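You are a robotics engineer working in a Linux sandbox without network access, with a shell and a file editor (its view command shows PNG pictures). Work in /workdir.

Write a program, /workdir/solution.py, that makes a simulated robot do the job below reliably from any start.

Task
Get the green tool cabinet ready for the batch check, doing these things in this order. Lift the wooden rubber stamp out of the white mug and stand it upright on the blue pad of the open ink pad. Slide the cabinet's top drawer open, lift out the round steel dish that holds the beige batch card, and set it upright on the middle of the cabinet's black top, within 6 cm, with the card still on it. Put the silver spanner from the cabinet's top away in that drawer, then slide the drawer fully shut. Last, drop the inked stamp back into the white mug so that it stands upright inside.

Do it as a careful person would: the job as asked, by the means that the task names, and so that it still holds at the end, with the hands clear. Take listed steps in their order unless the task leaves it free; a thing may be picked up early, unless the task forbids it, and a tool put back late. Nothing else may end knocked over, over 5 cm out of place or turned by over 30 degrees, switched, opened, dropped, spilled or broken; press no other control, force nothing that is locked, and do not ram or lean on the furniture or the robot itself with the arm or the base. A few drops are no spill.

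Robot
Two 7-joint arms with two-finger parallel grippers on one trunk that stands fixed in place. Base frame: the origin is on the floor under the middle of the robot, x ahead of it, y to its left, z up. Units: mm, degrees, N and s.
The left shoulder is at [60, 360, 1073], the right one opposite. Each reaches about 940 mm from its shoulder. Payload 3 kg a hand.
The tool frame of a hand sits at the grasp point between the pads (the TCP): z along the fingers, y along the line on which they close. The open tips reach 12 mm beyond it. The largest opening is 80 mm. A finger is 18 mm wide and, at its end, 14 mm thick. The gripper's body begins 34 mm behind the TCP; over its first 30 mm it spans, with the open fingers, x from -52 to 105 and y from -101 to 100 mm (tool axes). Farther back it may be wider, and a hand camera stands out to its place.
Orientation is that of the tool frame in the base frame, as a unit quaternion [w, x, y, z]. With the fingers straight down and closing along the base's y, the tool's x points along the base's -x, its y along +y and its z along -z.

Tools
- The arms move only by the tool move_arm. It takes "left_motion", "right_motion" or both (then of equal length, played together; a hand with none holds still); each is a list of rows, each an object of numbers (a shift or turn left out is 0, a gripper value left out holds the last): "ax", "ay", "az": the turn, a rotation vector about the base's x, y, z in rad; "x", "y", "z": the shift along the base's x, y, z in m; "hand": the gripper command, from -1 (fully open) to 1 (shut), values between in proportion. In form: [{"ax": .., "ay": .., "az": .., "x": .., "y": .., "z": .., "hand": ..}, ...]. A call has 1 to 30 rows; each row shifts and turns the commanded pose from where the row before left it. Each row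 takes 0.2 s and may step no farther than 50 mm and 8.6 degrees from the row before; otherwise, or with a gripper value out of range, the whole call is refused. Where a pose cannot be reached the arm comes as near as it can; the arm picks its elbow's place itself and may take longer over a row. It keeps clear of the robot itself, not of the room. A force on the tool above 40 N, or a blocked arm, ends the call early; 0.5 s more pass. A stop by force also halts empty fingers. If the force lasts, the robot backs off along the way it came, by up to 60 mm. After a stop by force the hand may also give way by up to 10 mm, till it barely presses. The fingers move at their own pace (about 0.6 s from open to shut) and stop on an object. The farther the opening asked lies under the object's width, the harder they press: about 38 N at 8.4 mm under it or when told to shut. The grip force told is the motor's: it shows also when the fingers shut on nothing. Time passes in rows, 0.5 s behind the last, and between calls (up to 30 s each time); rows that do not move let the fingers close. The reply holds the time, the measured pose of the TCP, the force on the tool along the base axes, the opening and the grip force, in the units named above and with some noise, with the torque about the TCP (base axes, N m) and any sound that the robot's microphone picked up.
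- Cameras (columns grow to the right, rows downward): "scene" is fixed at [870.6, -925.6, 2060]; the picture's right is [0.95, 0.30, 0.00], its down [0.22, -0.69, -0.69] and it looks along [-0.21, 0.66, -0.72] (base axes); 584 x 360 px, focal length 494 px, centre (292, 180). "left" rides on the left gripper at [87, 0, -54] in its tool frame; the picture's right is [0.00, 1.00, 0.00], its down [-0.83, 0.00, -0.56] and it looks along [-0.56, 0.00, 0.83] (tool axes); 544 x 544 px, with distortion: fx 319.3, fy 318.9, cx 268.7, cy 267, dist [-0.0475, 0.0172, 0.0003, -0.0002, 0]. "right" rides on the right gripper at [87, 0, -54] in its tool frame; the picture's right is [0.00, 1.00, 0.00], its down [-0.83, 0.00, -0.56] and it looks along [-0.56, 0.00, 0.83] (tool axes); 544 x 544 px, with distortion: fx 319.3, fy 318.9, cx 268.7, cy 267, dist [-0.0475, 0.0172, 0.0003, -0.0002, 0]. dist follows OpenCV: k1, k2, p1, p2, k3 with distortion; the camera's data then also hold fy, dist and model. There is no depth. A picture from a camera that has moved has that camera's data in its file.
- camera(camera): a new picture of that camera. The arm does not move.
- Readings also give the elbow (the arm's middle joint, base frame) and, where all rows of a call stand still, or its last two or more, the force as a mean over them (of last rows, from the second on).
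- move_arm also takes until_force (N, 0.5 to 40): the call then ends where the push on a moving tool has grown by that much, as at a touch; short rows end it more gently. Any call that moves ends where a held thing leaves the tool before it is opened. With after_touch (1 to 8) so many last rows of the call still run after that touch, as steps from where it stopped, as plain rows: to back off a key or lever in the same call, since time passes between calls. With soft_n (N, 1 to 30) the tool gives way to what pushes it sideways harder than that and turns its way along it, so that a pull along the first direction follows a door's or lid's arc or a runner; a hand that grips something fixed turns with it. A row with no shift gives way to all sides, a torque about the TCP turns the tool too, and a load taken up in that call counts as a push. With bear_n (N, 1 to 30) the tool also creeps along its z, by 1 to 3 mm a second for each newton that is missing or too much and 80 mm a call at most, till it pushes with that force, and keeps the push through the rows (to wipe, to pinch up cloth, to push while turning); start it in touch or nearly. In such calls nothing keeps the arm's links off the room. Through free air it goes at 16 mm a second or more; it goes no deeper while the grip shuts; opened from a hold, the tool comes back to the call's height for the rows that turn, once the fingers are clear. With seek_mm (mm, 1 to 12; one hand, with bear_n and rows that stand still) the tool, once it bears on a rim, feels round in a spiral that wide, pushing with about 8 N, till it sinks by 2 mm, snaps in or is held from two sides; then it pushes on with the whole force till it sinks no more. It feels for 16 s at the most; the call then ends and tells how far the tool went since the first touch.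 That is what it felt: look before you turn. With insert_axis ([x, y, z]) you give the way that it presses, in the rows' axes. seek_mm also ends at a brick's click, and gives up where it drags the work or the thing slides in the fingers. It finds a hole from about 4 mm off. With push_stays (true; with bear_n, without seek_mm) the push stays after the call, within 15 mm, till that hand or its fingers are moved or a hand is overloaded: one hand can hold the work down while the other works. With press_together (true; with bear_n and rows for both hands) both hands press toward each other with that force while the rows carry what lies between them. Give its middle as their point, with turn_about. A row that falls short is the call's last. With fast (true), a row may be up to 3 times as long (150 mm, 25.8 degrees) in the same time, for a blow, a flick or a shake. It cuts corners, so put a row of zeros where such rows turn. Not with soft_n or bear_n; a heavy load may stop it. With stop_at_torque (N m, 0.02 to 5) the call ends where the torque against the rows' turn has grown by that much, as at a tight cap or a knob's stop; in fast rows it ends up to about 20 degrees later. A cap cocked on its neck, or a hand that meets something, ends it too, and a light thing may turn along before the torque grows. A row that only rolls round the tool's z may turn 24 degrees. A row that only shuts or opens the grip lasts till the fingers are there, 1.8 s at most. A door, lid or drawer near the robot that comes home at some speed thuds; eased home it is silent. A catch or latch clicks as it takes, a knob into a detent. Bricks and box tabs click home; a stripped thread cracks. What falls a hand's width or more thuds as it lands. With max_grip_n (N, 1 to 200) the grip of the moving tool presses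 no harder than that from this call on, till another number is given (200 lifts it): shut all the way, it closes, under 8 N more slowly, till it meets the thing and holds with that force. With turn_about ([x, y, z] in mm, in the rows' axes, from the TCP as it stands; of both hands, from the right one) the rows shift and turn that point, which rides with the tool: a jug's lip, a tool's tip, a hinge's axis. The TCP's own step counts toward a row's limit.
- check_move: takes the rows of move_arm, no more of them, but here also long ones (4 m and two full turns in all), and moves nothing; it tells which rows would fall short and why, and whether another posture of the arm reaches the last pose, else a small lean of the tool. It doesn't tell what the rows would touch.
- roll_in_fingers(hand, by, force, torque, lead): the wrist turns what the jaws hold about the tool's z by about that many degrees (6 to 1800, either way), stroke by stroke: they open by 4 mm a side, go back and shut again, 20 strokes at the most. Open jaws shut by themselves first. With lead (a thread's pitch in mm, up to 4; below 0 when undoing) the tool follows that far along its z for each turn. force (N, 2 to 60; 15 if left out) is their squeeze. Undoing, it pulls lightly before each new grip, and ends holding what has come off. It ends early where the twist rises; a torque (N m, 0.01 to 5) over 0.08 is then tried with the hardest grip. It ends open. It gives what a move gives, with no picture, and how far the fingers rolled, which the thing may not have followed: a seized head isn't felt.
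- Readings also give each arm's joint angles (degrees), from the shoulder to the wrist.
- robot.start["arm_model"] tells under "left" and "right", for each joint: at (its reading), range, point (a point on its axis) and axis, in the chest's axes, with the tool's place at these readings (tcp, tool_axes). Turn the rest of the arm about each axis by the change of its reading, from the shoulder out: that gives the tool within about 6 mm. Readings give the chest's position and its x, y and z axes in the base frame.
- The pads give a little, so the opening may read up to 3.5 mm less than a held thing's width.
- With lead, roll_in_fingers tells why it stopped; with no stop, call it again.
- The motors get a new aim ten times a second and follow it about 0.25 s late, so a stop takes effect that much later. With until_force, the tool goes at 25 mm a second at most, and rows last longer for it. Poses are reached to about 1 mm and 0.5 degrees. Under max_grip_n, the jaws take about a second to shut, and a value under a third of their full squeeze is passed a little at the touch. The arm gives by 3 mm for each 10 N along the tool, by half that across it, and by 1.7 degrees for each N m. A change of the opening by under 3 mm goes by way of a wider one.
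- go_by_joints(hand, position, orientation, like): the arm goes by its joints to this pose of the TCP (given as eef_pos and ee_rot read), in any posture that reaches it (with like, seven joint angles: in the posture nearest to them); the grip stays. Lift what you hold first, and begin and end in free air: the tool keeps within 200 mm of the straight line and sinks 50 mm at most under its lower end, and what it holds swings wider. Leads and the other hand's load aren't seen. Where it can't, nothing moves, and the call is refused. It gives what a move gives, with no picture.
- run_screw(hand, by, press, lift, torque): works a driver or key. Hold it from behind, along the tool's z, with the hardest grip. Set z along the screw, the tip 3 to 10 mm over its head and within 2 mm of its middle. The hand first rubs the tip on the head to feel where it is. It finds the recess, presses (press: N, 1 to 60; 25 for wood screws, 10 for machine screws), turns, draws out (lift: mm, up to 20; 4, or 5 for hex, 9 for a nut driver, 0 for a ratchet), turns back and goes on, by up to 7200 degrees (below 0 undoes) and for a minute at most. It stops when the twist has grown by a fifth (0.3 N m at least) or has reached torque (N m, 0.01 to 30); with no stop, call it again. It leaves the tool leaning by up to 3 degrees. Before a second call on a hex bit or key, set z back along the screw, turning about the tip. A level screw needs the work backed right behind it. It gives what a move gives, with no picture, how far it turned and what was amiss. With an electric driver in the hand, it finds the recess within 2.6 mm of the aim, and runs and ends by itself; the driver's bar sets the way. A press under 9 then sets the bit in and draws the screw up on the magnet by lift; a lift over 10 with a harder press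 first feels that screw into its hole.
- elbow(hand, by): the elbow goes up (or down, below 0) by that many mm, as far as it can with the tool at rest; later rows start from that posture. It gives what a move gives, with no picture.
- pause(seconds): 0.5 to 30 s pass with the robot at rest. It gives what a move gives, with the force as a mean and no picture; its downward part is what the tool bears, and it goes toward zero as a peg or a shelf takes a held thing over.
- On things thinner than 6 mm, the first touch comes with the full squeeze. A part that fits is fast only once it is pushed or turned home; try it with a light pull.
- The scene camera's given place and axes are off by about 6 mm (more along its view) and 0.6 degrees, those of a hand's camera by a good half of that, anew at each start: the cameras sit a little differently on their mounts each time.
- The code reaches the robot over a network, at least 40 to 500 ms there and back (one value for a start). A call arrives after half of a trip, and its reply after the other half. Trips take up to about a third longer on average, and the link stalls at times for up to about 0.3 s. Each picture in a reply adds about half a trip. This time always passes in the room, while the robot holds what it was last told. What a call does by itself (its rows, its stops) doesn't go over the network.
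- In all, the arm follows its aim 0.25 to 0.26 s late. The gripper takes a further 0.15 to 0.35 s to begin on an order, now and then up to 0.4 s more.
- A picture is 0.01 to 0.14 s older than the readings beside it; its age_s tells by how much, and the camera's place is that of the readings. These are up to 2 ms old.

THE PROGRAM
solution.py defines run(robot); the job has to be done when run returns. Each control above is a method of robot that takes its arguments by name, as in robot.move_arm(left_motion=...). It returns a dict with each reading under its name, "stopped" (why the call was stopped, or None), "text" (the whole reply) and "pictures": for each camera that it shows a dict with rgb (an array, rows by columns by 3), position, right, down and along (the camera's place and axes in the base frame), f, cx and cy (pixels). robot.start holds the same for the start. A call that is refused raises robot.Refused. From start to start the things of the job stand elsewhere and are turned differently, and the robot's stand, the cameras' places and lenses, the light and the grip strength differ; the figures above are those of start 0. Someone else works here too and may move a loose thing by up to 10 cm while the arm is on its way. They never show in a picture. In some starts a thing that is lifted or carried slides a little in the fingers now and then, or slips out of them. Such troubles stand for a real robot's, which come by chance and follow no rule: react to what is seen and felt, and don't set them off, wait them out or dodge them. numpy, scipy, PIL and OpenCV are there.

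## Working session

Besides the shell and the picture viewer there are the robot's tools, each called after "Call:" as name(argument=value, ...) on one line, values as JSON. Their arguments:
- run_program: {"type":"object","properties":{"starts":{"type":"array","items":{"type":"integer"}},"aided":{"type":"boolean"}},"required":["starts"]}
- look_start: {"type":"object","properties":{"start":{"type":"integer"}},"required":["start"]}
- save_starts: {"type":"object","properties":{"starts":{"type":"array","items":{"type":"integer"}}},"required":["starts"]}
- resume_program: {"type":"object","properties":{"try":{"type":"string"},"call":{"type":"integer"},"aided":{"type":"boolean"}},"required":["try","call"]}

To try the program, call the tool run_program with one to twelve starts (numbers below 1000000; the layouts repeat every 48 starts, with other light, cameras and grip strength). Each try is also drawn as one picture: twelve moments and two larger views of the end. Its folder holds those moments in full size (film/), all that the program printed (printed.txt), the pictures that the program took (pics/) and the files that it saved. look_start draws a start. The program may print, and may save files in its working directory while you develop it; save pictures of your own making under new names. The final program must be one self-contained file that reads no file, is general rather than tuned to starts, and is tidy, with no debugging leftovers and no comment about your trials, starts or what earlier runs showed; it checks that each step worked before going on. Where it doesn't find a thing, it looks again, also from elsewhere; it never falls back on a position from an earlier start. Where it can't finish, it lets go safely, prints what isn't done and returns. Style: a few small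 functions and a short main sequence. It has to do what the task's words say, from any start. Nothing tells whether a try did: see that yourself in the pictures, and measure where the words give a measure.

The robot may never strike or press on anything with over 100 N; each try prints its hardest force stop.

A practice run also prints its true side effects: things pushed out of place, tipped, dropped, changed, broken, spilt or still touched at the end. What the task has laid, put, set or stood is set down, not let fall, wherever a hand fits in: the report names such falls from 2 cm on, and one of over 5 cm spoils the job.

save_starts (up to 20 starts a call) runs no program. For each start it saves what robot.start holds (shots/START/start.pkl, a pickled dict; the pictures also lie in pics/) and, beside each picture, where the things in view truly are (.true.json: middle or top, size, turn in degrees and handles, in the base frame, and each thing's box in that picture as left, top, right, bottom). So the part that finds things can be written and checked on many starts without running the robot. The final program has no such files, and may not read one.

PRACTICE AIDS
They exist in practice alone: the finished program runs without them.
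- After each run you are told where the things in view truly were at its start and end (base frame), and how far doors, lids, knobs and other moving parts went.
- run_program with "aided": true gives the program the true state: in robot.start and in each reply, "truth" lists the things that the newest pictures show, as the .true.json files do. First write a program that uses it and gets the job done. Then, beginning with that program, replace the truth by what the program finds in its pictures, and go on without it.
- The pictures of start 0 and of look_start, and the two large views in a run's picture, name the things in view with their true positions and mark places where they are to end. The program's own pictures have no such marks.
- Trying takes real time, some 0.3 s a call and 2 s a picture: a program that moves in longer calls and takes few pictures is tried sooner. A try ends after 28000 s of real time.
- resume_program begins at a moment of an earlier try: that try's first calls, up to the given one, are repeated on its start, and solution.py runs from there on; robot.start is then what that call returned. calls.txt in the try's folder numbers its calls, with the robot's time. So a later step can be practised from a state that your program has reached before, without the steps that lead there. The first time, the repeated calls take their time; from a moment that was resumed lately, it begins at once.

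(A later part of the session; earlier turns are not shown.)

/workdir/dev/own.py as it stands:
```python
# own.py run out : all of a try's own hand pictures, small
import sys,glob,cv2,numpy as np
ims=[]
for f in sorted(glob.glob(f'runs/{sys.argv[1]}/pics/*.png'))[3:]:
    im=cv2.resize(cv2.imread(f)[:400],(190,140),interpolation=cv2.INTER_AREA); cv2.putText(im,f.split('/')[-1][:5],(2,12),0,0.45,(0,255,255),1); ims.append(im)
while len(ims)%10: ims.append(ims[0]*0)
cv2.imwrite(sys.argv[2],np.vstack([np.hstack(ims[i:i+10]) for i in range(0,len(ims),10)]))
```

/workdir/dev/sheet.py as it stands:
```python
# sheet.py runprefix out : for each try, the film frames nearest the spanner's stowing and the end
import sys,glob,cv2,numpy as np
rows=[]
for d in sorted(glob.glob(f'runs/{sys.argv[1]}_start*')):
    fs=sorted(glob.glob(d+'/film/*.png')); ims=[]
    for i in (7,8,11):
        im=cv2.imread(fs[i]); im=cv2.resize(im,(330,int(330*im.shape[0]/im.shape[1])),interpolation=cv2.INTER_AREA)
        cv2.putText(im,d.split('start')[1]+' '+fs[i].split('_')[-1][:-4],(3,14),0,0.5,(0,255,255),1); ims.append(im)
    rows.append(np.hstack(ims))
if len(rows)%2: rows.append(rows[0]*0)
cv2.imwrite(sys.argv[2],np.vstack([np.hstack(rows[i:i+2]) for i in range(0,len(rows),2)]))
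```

View /tmp/o577.png

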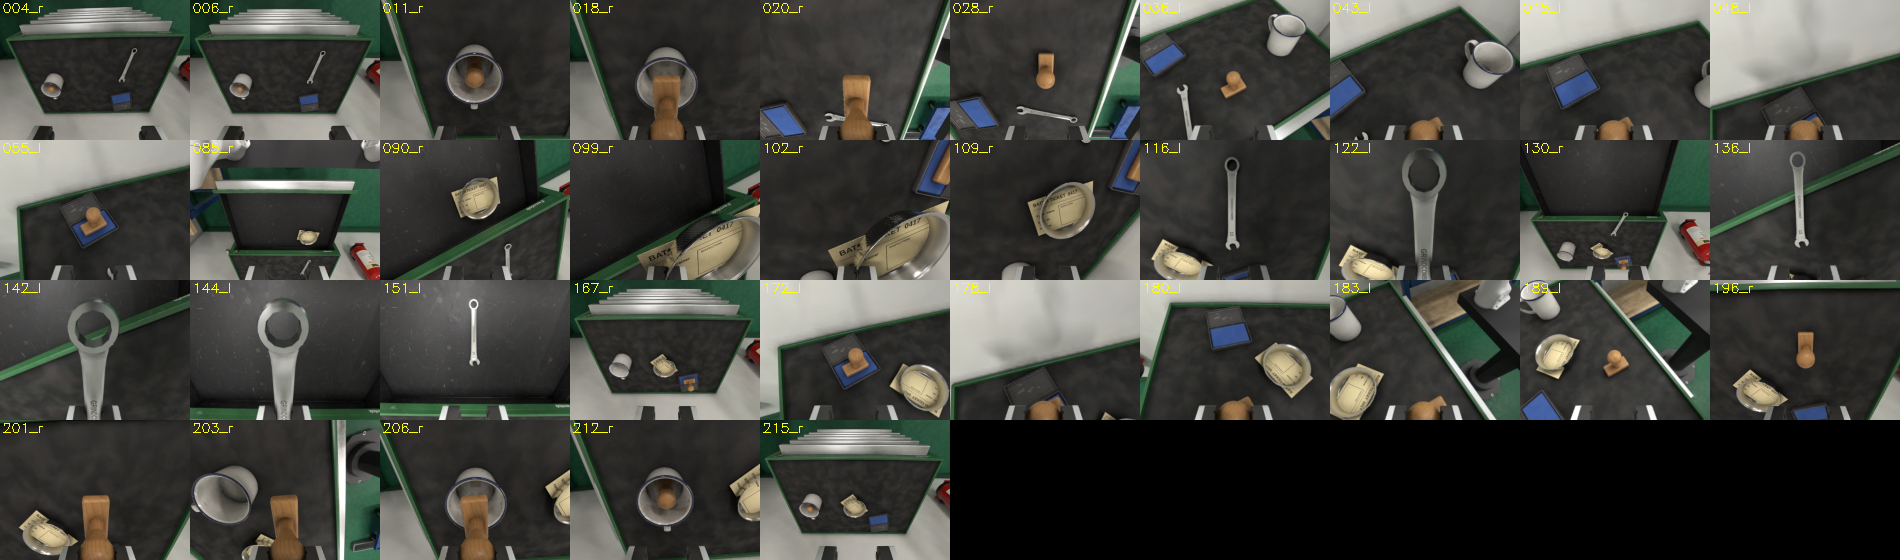

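Call:
run_program(starts=[578,579,580,581,582,583,584,585,586,587,588,589])

```text
start 578: the program ran to its end; ended at 323 s after 158 calls; force stops 0; side effects: none; picture: runs/070_start578/film.png
truly, at the start (base frame, mm): rubber stamp middle [761.0, -200.0, 1003.0], turned 0.0 degrees; ink pad top [918.0, 220.0, 974.0], turned 60.0 degrees; top tool cabinet drawer middle [769.0, 0.0, 872.0], slid to 0.0 (shut 0.0, open 375.0); tool cabinet top top [868.0, 0.0, 960.0], turned -90.0 degrees; spanner middle [711.0, 13.0, 964.0], turned 127.0 degrees; enamel mug middle [776.0, -200.0, 1000.0], turned 0.0 degrees
truly, at the end (base frame, mm): rubber stamp middle [761.0, -202.0, 1003.0], turned -1.0 degrees; ink pad top [918.0, 220.0, 974.0], turned 60.0 degrees; top tool cabinet drawer middle [769.0, 0.0, 872.0], slid to -0.0 (shut 0.0, open 375.0); steel parts dish middle [869.0, 1.0, 977.0], turned 3.0 degrees; tool cabinet top top [868.0, 0.0, 960.0], turned -90.0 degrees; enamel mug middle [776.0, -200.0, 1000.0], turned 0.0 degrees; rubber mallet middle [420.0, -778.0, 929.0], turned 85.0 degrees
truly, parts that move: top tool cabinet drawer slides from 0 (shut) to 375 (open) mm: 0 at the start, 0 to 362.4 on the way, -0 at the end; second tool cabinet drawer slides from 0 (shut) to 375 (open) mm: 0 at the start, 0 to 0 on the way, 0 at the end; third tool cabinet drawer slides from 0 (shut) to 375 (open) mm: 0 at the start, 0 to 0 on the way, 0 at the end; fourth tool cabinet drawer slides from 0 (shut) to 375 (open) mm: 0 at the start, 0 to 0 on the way, 0 at the end

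start 579: the program ran to its end; ended at 274 s after 121 calls; force stops 0; side effects: none; picture: runs/070_start579/film.png
truly, at the start (base frame, mm): rubber stamp middle [808.0, -300.0, 1003.0], turned 0.0 degrees; ink pad top [717.0, 37.0, 974.0], turned 66.0 degrees; top tool cabinet drawer middle [719.0, -100.0, 872.0], slid to 0.0 (shut 0.0, open 375.0); tool cabinet top top [818.0, -100.0, 960.0], turned -90.0 degrees; spanner middle [723.0, -145.0, 964.0], turned 83.0 degrees; enamel mug middle [823.0, -300.0, 1000.0], turned 0.0 degrees; ink pad middle [684.0, 52.0, 968.0], turned 66.0 degrees
truly, at the end (base frame, mm): rubber stamp middle [808.0, -301.0, 1003.0], turned 0.0 degrees; ink pad top [717.0, 38.0, 974.0], turned 66.0 degrees; top tool cabinet drawer middle [719.0, -100.0, 872.0], slid to -0.0 (shut 0.0, open 375.0); steel parts dish middle [817.0, -104.0, 977.0], turned -100.0 degrees; tool cabinet top top [818.0, -100.0, 960.0], turned -90.0 degrees; spanner middle [779.0, -104.0, 856.0], turned 91.0 degrees; enamel mug middle [823.0, -300.0, 1000.0], turned 0.0 degrees
truly, parts that move: top tool cabinet drawer slides from 0 (shut) to 375 (open) mm: 0 at the start, 0 to 364 on the way, -0 at the end; second tool cabinet drawer slides from 0 (shut) to 375 (open) mm: 0 at the start, 0 to 0 on the way, 0 at the end; third tool cabinet drawer slides from 0 (shut) to 375 (open) mm: 0 at the start, 0 to 0 on the way, 0 at the end; fourth tool cabinet drawer slides from 0 (shut) to 375 (open) mm: 0 at the start, 0 to 0 on the way, 0 at the end

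start 580: the program ran to its end; ended at 450 s after 203 calls; force stops 0; side effects: none; picture: runs/070_start580/film.png
truly, at the start (base frame, mm): rubber stamp middle [703.0, -200.0, 1003.0], turned 0.0 degrees; ink pad top [846.0, 178.0, 974.0], turned 126.0 degrees; top tool cabinet drawer middle [719.0, 0.0, 872.0], slid to 0.0 (shut 0.0, open 375.0); tool cabinet top top [818.0, 0.0, 960.0], turned -90.0 degrees; spanner middle [687.0, -97.0, 964.0], turned -6.0 degrees; enamel mug middle [718.0, -200.0, 1000.0], turned 0.0 degrees
truly, at the end (base frame, mm): rubber stamp middle [704.0, -202.0, 1003.0], turned -61.0 degrees; ink pad top [846.0, 178.0, 974.0], turned 126.0 degrees; top tool cabinet drawer middle [719.0, 0.0, 872.0], slid to -0.0 (shut 0.0, open 375.0); steel parts dish middle [817.0, 1.0, 977.0], turned 159.0 degrees; tool cabinet top top [818.0, 0.0, 960.0], turned -90.0 degrees; enamel mug middle [717.0, -201.0, 1000.0], turned 0.0 degrees
truly, parts that move: top tool cabinet drawer slides from 0 (shut) to 375 (open) mm: 0 at the start, 0 to 363.1 on the way, -0 at the end; second tool cabinet drawer slides from 0 (shut) to 375 (open) mm: 0 at the start, 0 to 0 on the way, 0 at the end; third tool cabinet drawer slides from 0 (shut) to 375 (open) mm: 0 at the start, 0 to 0 on the way, 0 at the end; fourth tool cabinet drawer slides from 0 (shut) to 375 (open) mm: 0 at the start, 0 to 0 on the way, 0 at the end

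start 581: the program ran to its end; ended at 371 s after 184 calls; force stops 0; side effects: none; picture: runs/070_start581/film.png
truly, at the start (base frame, mm): rubber stamp middle [786.0, -200.0, 1003.0], turned 0.0 degrees; ink pad top [811.0, 241.0, 974.0], turned -180.0 degrees; top tool cabinet drawer middle [719.0, 0.0, 872.0], slid to 0.0 (shut 0.0, open 375.0); tool cabinet top top [818.0, 0.0, 960.0], turned -90.0 degrees; spanner middle [656.0, -120.0, 964.0], turned -101.0 degrees; enamel mug middle [801.0, -200.0, 1000.0], turned 0.0 degrees
truly, at the end (base frame, mm): rubber stamp middle [788.0, -205.0, 1003.0], turned -76.0 degrees; ink pad top [811.0, 241.0, 974.0], turned -180.0 degrees; top tool cabinet drawer middle [719.0, 0.0, 872.0], slid to -0.0 (shut 0.0, open 375.0); steel parts dish middle [818.0, 3.0, 977.0], turned 176.0 degrees; tool cabinet top top [818.0, 0.0, 960.0], turned -90.0 degrees; enamel mug middle [801.0, -202.0, 1000.0], turned 1.0 degrees
truly, parts that move: top tool cabinet drawer slides from 0 (shut) to 375 (open) mm: 0 at the start, 0 to 363.2 on the way, -0 at the end; second tool cabinet drawer slides from 0 (shut) to 375 (open) mm: 0 at the start, 0 to 0 on the way, 0 at the end; third tool cabinet drawer slides from 0 (shut) to 375 (open) mm: 0 at the start, 0 to 0 on the way, 0 at the end; fourth tool cabinet drawer slides from 0 (shut) to 375 (open) mm: 0 at the start, 0 to 0 on the way, 0 at the end

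start 582: the program ran to its end; ended at 266 s after 121 calls; force stops 0; side effects: none; picture: runs/070_start582/film.png
truly, at the start (base frame, mm): rubber stamp middle [800.0, -250.0, 1003.0], turned 0.0 degrees; ink pad top [726.0, 115.0, 974.0], turned -111.0 degrees; top tool cabinet drawer middle [719.0, -50.0, 872.0], slid to 0.0 (shut 0.0, open 375.0); tool cabinet top top [818.0, -50.0, 960.0], turned -90.0 degrees; spanner middle [642.0, -77.0, 964.0], turned -110.0 degrees; enamel mug middle [815.0, -250.0, 1000.0], turned 0.0 degrees; ink pad middle [760.0, 102.0, 968.0], turned -111.0 degrees
truly, at the end (base frame, mm): rubber stamp middle [800.0, -251.0, 1003.0], turned 0.0 degrees; ink pad top [727.0, 116.0, 974.0], turned -111.0 degrees; top tool cabinet drawer middle [719.0, -50.0, 872.0], slid to -0.0 (shut 0.0, open 375.0); steel parts dish middle [815.0, -51.0, 977.0], turned -155.0 degrees; tool cabinet top top [818.0, -50.0, 960.0], turned -90.0 degrees; spanner middle [778.0, -49.0, 856.0], turned 1.0 degrees; enamel mug middle [815.0, -251.0, 1000.0], turned 0.0 degrees
truly, parts that move: top tool cabinet drawer slides from 0 (shut) to 375 (open) mm: 0 at the start, 0 to 366 on the way, -0 at the end; second tool cabinet drawer slides from 0 (shut) to 375 (open) mm: 0 at the start, 0 to 0 on the way, 0 at the end; third tool cabinet drawer slides from 0 (shut) to 375 (open) mm: 0 at the start, 0 to 0 on the way, 0 at the end; fourth tool cabinet drawer slides from 0 (shut) to 375 (open) mm: 0 at the start, 0 to 0 on the way, 0 at the end

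start 583: the program ran to its end; ended at 343 s after 167 calls; force stops 0; side effects: none; picture: runs/070_start583/film.png
truly, at the start (base frame, mm): rubber stamp middle [850.0, -68.0, 1003.0], turned 0.0 degrees; ink pad top [880.0, 235.0, 974.0], turned -24.0 degrees; top tool cabinet drawer middle [819.0, 50.0, 872.0], slid to 0.0 (shut 0.0, open 375.0); tool cabinet top top [918.0, 50.0, 960.0], turned -90.0 degrees; spanner middle [748.0, 164.0, 964.0], turned 78.0 degrees; enamel mug middle [865.0, -68.0, 1000.0], turned 0.0 degrees
truly, at the end (base frame, mm): rubber stamp middle [850.0, -64.0, 1003.0], turned 5.0 degrees; ink pad top [880.0, 235.0, 974.0], turned -24.0 degrees; top tool cabinet drawer middle [819.0, 50.0, 872.0], slid to -0.0 (shut 0.0, open 375.0); steel parts dish middle [922.0, 57.0, 977.0], turned -122.0 degrees; tool cabinet top top [918.0, 50.0, 960.0], turned -90.0 degrees; enamel mug middle [865.0, -66.0, 1000.0], turned -1.0 degrees; rubber mallet middle [470.0, -728.0, 929.0], turned 85.0 degrees
truly, parts that move: top tool cabinet drawer slides from 0 (shut) to 375 (open) mm: 0 at the start, 0 to 360.3 on the way, -0 at the end; second tool cabinet drawer slides from 0 (shut) to 375 (open) mm: 0 at the start, 0 to 0 on the way, 0 at the end; third tool cabinet drawer slides from 0 (shut) to 375 (open) mm: 0 at the start, 0 to 0 on the way, 0 at the end; fourth tool cabinet drawer slides from 0 (shut) to 375 (open) mm: 0 at the start, 0 to 0 on the way, 0 at the end

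start 584: the program ran to its end; ended at 384 s after 180 calls; force stops 0; side effects: none; picture: runs/070_start584/film.png
truly, at the start (base frame, mm): rubber stamp middle [750.0, -278.0, 1003.0], turned 0.0 degrees; ink pad top [716.0, 117.0, 974.0], turned 90.0 degrees; top tool cabinet drawer middle [719.0, -50.0, 872.0], slid to 0.0 (shut 0.0, open 375.0); tool cabinet top top [818.0, -50.0, 960.0], turned -90.0 degrees; spanner middle [625.0, -89.0, 964.0], turned 87.0 degrees; enamel mug middle [765.0, -278.0, 1000.0], turned 0.0 degrees; ink pad middle [680.0, 117.0, 968.0], turned 90.0 degrees
truly, at the end (base frame, mm): rubber stamp middle [751.0, -277.0, 1003.0], turned 180.0 degrees; ink pad top [716.0, 119.0, 974.0], turned 90.0 degrees; top tool cabinet drawer middle [719.0, -50.0, 872.0], slid to -0.0 (shut 0.0, open 375.0); steel parts dish middle [817.0, -50.0, 977.0], turned -14.0 degrees; tool cabinet top top [818.0, -50.0, 960.0], turned -90.0 degrees; spanner middle [785.0, -52.0, 856.0], turned 1.0 degrees; enamel mug middle [765.0, -278.0, 1000.0], turned 0.0 degrees
truly, parts that move: top tool cabinet drawer slides from 0 (shut) to 375 (open) mm: 0 at the start, 0 to 362.1 on the way, -0 at the end; second tool cabinet drawer slides from 0 (shut) to 375 (open) mm: 0 at the start, 0 to 0 on the way, 0 at the end; third tool cabinet drawer slides from 0 (shut) to 375 (open) mm: 0 at the start, 0 to 0 on the way, 0 at the end

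start 585: the program ran to its end; ended at 306 s after 157 calls; force stops 0; side effects: none; picture: runs/070_start585/film.png
truly, at the start (base frame, mm): rubber stamp middle [850.0, -192.0, 1003.0], turned 0.0 degrees; ink pad top [831.0, 191.0, 974.0], turned 88.0 degrees; top tool cabinet drawer middle [819.0, 50.0, 872.0], slid to 0.0 (shut 0.0, open 375.0); tool cabinet top top [918.0, 50.0, 960.0], turned -90.0 degrees; spanner middle [738.0, -10.0, 964.0], turned 70.0 degrees; enamel mug middle [865.0, -192.0, 1000.0], turned 0.0 degrees
truly, at the end (base frame, mm): rubber stamp middle [852.0, -192.0, 1003.0], turned 136.0 degrees; ink pad top [831.0, 191.0, 974.0], turned 88.0 degrees; top tool cabinet drawer middle [819.0, 50.0, 872.0], slid to -0.0 (shut 0.0, open 375.0); steel parts dish middle [875.0, 46.0, 977.0], turned -140.0 degrees; tool cabinet top top [918.0, 50.0, 960.0], turned -90.0 degrees; enamel mug middle [865.0, -192.0, 1000.0], turned 0.0 degrees; rubber mallet middle [470.0, -728.0, 929.0], turned 85.0 degrees
truly, parts that move: top tool cabinet drawer slides from 0 (shut) to 375 (open) mm: 0 at the start, 0 to 363.1 on the way, -0 at the end; second tool cabinet drawer slides from 0 (shut) to 375 (open) mm: 0 at the start, 0 to 0 on the way, 0 at the end; third tool cabinet drawer slides from 0 (shut) to 375 (open) mm: 0 at the start, 0 to 0 on the way, 0 at the end; fourth tool cabinet drawer slides from 0 (shut) to 375 (open) mm: 0 at the start, 0 to 0 on the way, 0 at the end

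start 586: the program ran to its end; ended at 336 s after 168 calls; force stops 0; side effects: none; picture: runs/070_start586/film.png
truly, at the start (base frame, mm): rubber stamp middle [717.0, 414.0, 1003.0], turned 45.0 degrees; ink pad top [433.0, 681.0, 974.0], turned -144.0 degrees; top tool cabinet drawer middle [579.0, 508.0, 872.0], slid to 0.0 (shut 0.0, open 375.0); tool cabinet top top [649.0, 578.0, 960.0], turned -45.0 degrees; spanner middle [529.0, 438.0, 964.0], turned 134.0 degrees; enamel mug middle [728.0, 425.0, 1000.0], turned 45.0 degrees; ink pad middle [454.0, 652.0, 968.0], turned -144.0 degrees
truly, at the end (base frame, mm): rubber stamp middle [715.0, 416.0, 1003.0], turned 45.0 degrees; ink pad top [433.0, 682.0, 974.0], turned -144.0 degrees; top tool cabinet drawer middle [579.0, 508.0, 872.0], slid to -0.0 (shut 0.0, open 375.0); steel parts dish middle [645.0, 577.0, 977.0], turned -133.0 degrees; tool cabinet top top [649.0, 578.0, 960.0], turned -45.0 degrees; enamel mug middle [728.0, 425.0, 1000.0], turned 45.0 degrees; ink pad middle [454.0, 652.0, 968.0], turned -144.0 degrees; batch card middle [645.0, 577.0, 974.0], turned -133.0 degrees; green sole unit middle [458.0, -670.0, 921.0], turned 135.0 degrees
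truly, parts that move: top tool cabinet drawer slides from 0 (shut) to 375 (open) mm: 0 at the start, 0 to 216.7 on the way, -0 at the end; second tool cabinet drawer slides from 0 (shut) to 375 (open) mm: 0 at the start, 0 to 0 on the way, 0 at the end; third tool cabinet drawer slides from 0 (shut) to 375 (open) mm: 0 at the start, 0 to 0 on the way, 0 at the end; fourth tool cabinet drawer slides from 0 (shut) to 375 (open) mm: 0 at the start, 0 to 0 on the way, 0 at the end

start 587: the program ran to its end; ended at 416 s after 186 calls; force stops 0; side effects: none; picture: runs/070_start587/film.png
truly, at the start (base frame, mm): rubber stamp middle [750.0, -190.0, 1003.0], turned 0.0 degrees; ink pad top [977.0, 207.0, 974.0], turned 168.0 degrees; top tool cabinet drawer middle [719.0, -50.0, 872.0], slid to 0.0 (shut 0.0, open 375.0); tool cabinet top top [818.0, -50.0, 960.0], turned -90.0 degrees; spanner middle [709.0, 108.0, 964.0], turned -84.0 degrees; enamel mug middle [765.0, -190.0, 1000.0], turned 0.0 degrees
truly, at the end (base frame, mm): rubber stamp middle [750.0, -190.0, 1003.0], turned -1.0 degrees; ink pad top [976.0, 208.0, 974.0], turned 168.0 degrees; top tool cabinet drawer middle [719.0, -50.0, 872.0], slid to -0.0 (shut 0.0, open 375.0); steel parts dish middle [816.0, -44.0, 977.0], turned -122.0 degrees; tool cabinet top top [818.0, -50.0, 960.0], turned -90.0 degrees; enamel mug middle [765.0, -190.0, 1000.0], turned 0.0 degrees
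truly, parts that move: top tool cabinet drawer slides from 0 (shut) to 375 (open) mm: 0 at the start, 0 to 365.2 on the way, -0 at the end; second tool cabinet drawer slides from 0 (shut) to 375 (open) mm: 0 at the start, 0 to 0 on the way, 0 at the end; third tool cabinet drawer slides from 0 (shut) to 375 (open) mm: 0 at the start, 0 to 0 on the way, 0 at the end; fourth tool cabinet drawer slides from 0 (shut) to 375 (open) mm: 0 at the start, 0 to 0 on the way, 0 at the end

start 588: the program ran to its end; ended at 537 s after 265 calls; force stops 0; side effects: none; picture: runs/070_start588/film.png
truly, at the start (base frame, mm): rubber stamp middle [800.0, -164.0, 1003.0], turned 0.0 degrees; ink pad top [854.0, 156.0, 974.0], turned 93.0 degrees; top tool cabinet drawer middle [769.0, 0.0, 872.0], slid to 0.0 (shut 0.0, open 375.0); tool cabinet top top [868.0, 0.0, 960.0], turned -90.0 degrees; spanner middle [673.0, -42.0, 964.0], turned -82.0 degrees; enamel mug middle [815.0, -164.0, 1000.0], turned 0.0 degrees; ink pad middle [818.0, 154.0, 968.0], turned 93.0 degrees
truly, at the end (base frame, mm): rubber stamp middle [801.0, -164.0, 1003.0], turned -179.0 degrees; ink pad top [854.0, 156.0, 974.0], turned 93.0 degrees; top tool cabinet drawer middle [769.0, 0.0, 872.0], slid to -0.0 (shut 0.0, open 375.0); steel parts dish middle [866.0, 3.0, 977.0], turned -95.0 degrees; tool cabinet top top [868.0, 0.0, 960.0], turned -90.0 degrees; enamel mug middle [815.0, -165.0, 1000.0], turned 0.0 degrees; rubber mallet middle [420.0, -778.0, 929.0], turned 85.0 degrees
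truly, parts that move: top tool cabinet drawer slides from 0 (shut) to 375 (open) mm: 0 at the start, 0 to 362.9 on the way, -0 at the end; second tool cabinet drawer slides from 0 (shut) to 375 (open) mm: 0 at the start, 0 to 0 on the way, 0 at the end; third tool cabinet drawer slides from 0 (shut) to 375 (open) mm: 0 at the start, 0 to 0 on the way, 0 at the end; fourth tool cabinet drawer slides from 0 (shut) to 375 (open) mm: 0 at the start, 0 to 0 on the way, 0 at the end

start 589: the program ran to its end; ended at 312 s after 159 calls; force stops 0; side effects: none; picture: runs/070_start589/film.png
truly, at the start (base frame, mm): rubber stamp middle [850.0, -191.0, 1003.0], turned 0.0 degrees; ink pad top [862.0, 254.0, 974.0], turned -25.0 degrees; top tool cabinet drawer middle [819.0, 50.0, 872.0], slid to 0.0 (shut 0.0, open 375.0); tool cabinet top top [918.0, 50.0, 960.0], turned -90.0 degrees; spanner middle [790.0, 46.0, 964.0], turned -63.0 degrees; enamel mug middle [865.0, -191.0, 1000.0], turned 0.0 degrees
truly, at the end (base frame, mm): rubber stamp middle [851.0, -192.0, 1003.0], turned 0.0 degrees; ink pad top [861.0, 254.0, 974.0], turned -25.0 degrees; top tool cabinet drawer middle [819.0, 50.0, 872.0], slid to -0.0 (shut 0.0, open 375.0); steel parts dish middle [916.0, 49.0, 977.0], turned -160.0 degrees; tool cabinet top top [918.0, 50.0, 960.0], turned -90.0 degrees; enamel mug middle [865.0, -191.0, 1000.0], turned 0.0 degrees; rubber mallet middle [470.0, -728.0, 929.0], turned 85.0 degrees
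truly, parts that move: top tool cabinet drawer slides from 0 (shut) to 375 (open) mm: 0 at the start, 0 to 367.6 on the way, -0 at the end; second tool cabinet drawer slides from 0 (shut) to 375 (open) mm: 0 at the start, 0 to 0 on the way, 0 at the end; third tool cabinet drawer slides from 0 (shut) to 375 (open) mm: 0 at the start, 0 to 0 on the way, 0 at the end; fourth tool cabinet drawer slides from 0 (shut) to 375 (open) mm: 0 at the start, 0 to 0 on the way, 0 at the end
```

```bash
cd /workdir; cat runs/070_*/printed.txt | wc -c; python dev/sheet.py 070 /tmp/s070.png
```

```text
0
```

View /tmp/s070.png

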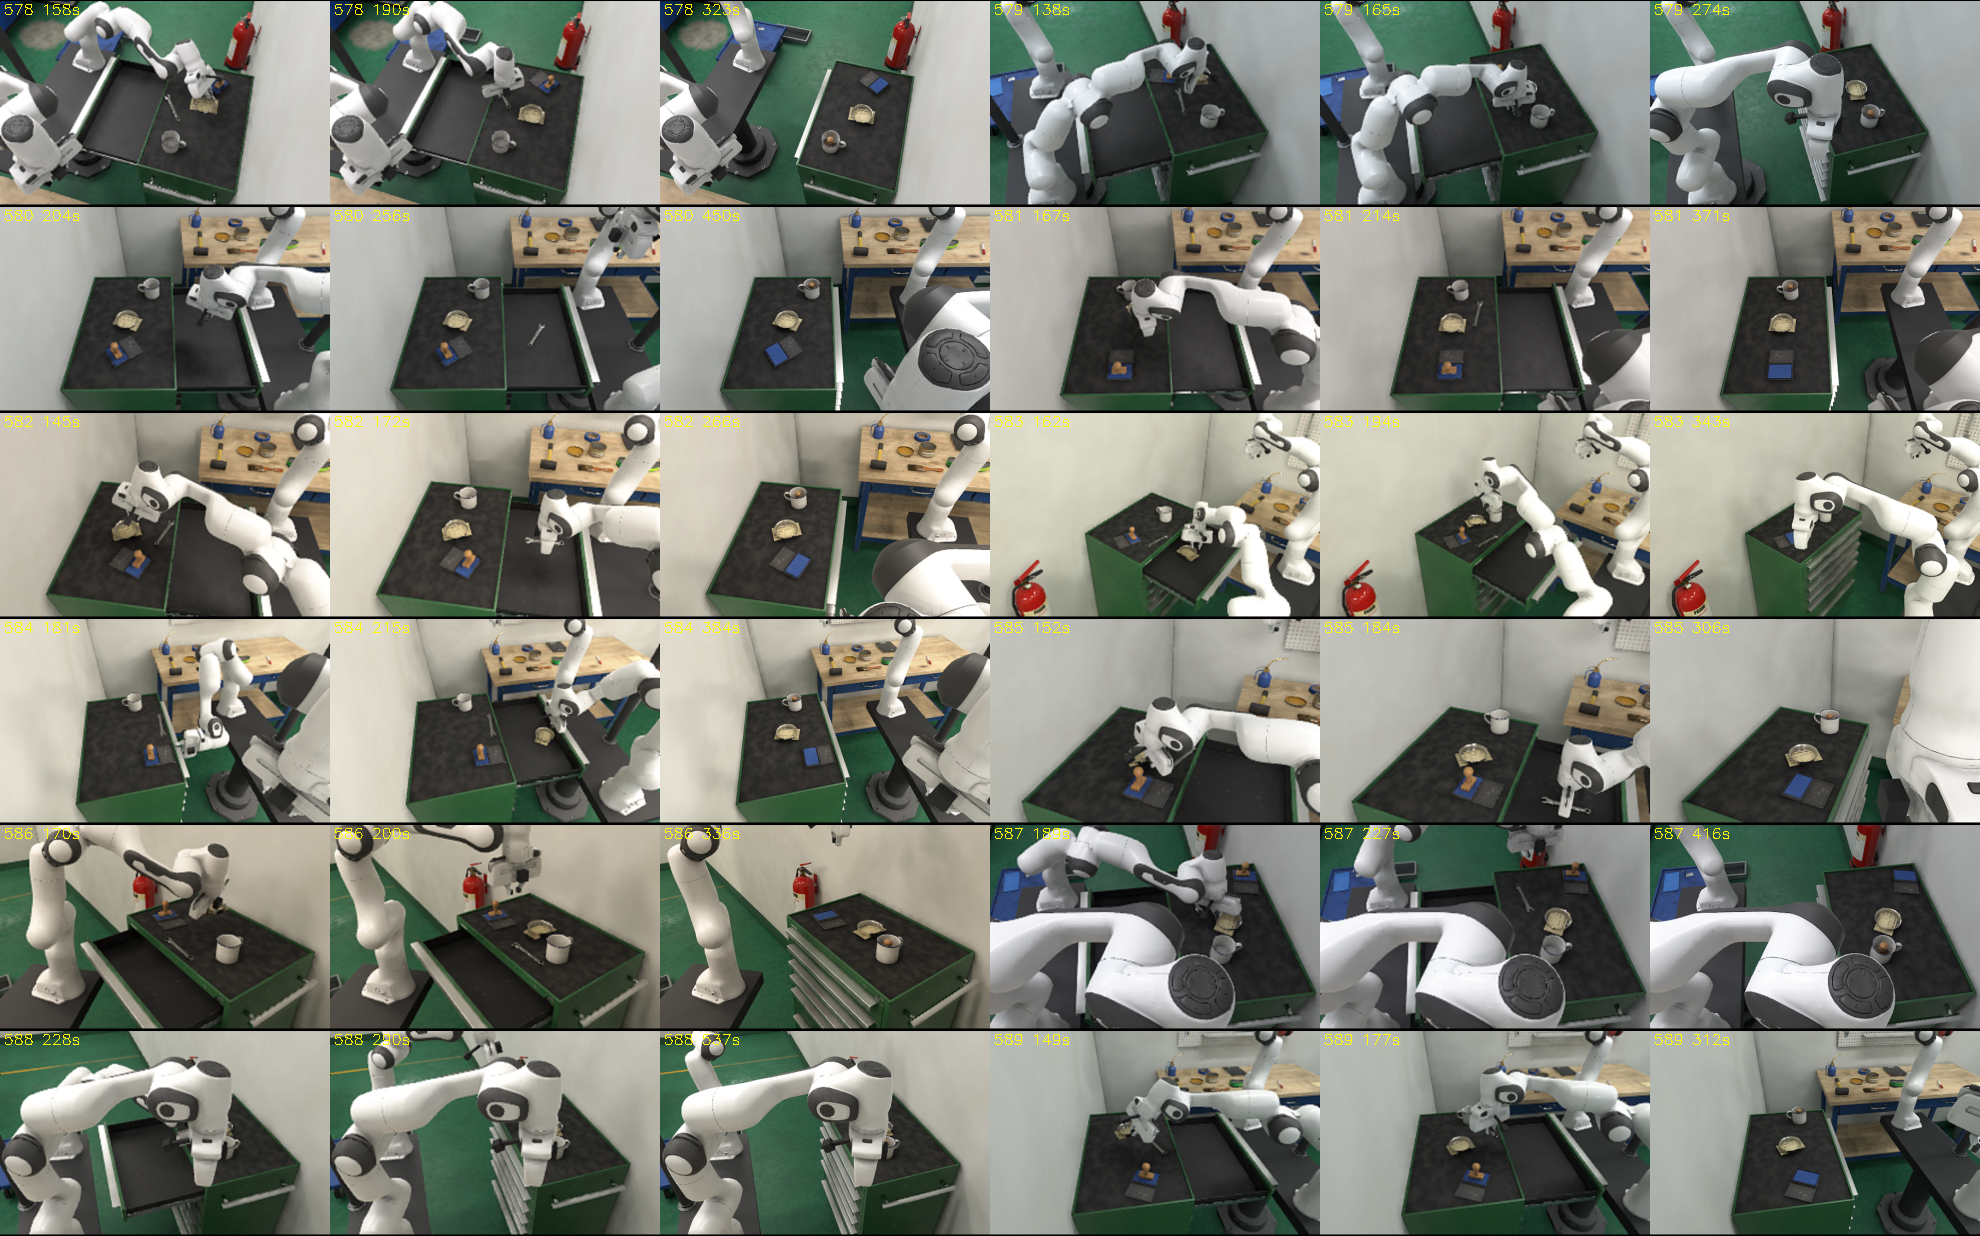

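```bash
cd /workdir && for s in 579 583 588; do python dev/own.py 070_start$s /tmp/o$s.png; done; python -c "
import cv2,numpy as np
ims=[cv2.imread(f'/tmp/o{s}.png') for s in (579,583,588)]
w=max(i.shape[1] for i in ims)
cv2.imwrite('/tmp/o3.png',np.vstack([np.pad(i,((0,12),(0,w-i.shape[1]),(0,0)),constant_values=255) for i in ims]))"
```

```text
(no output)
```

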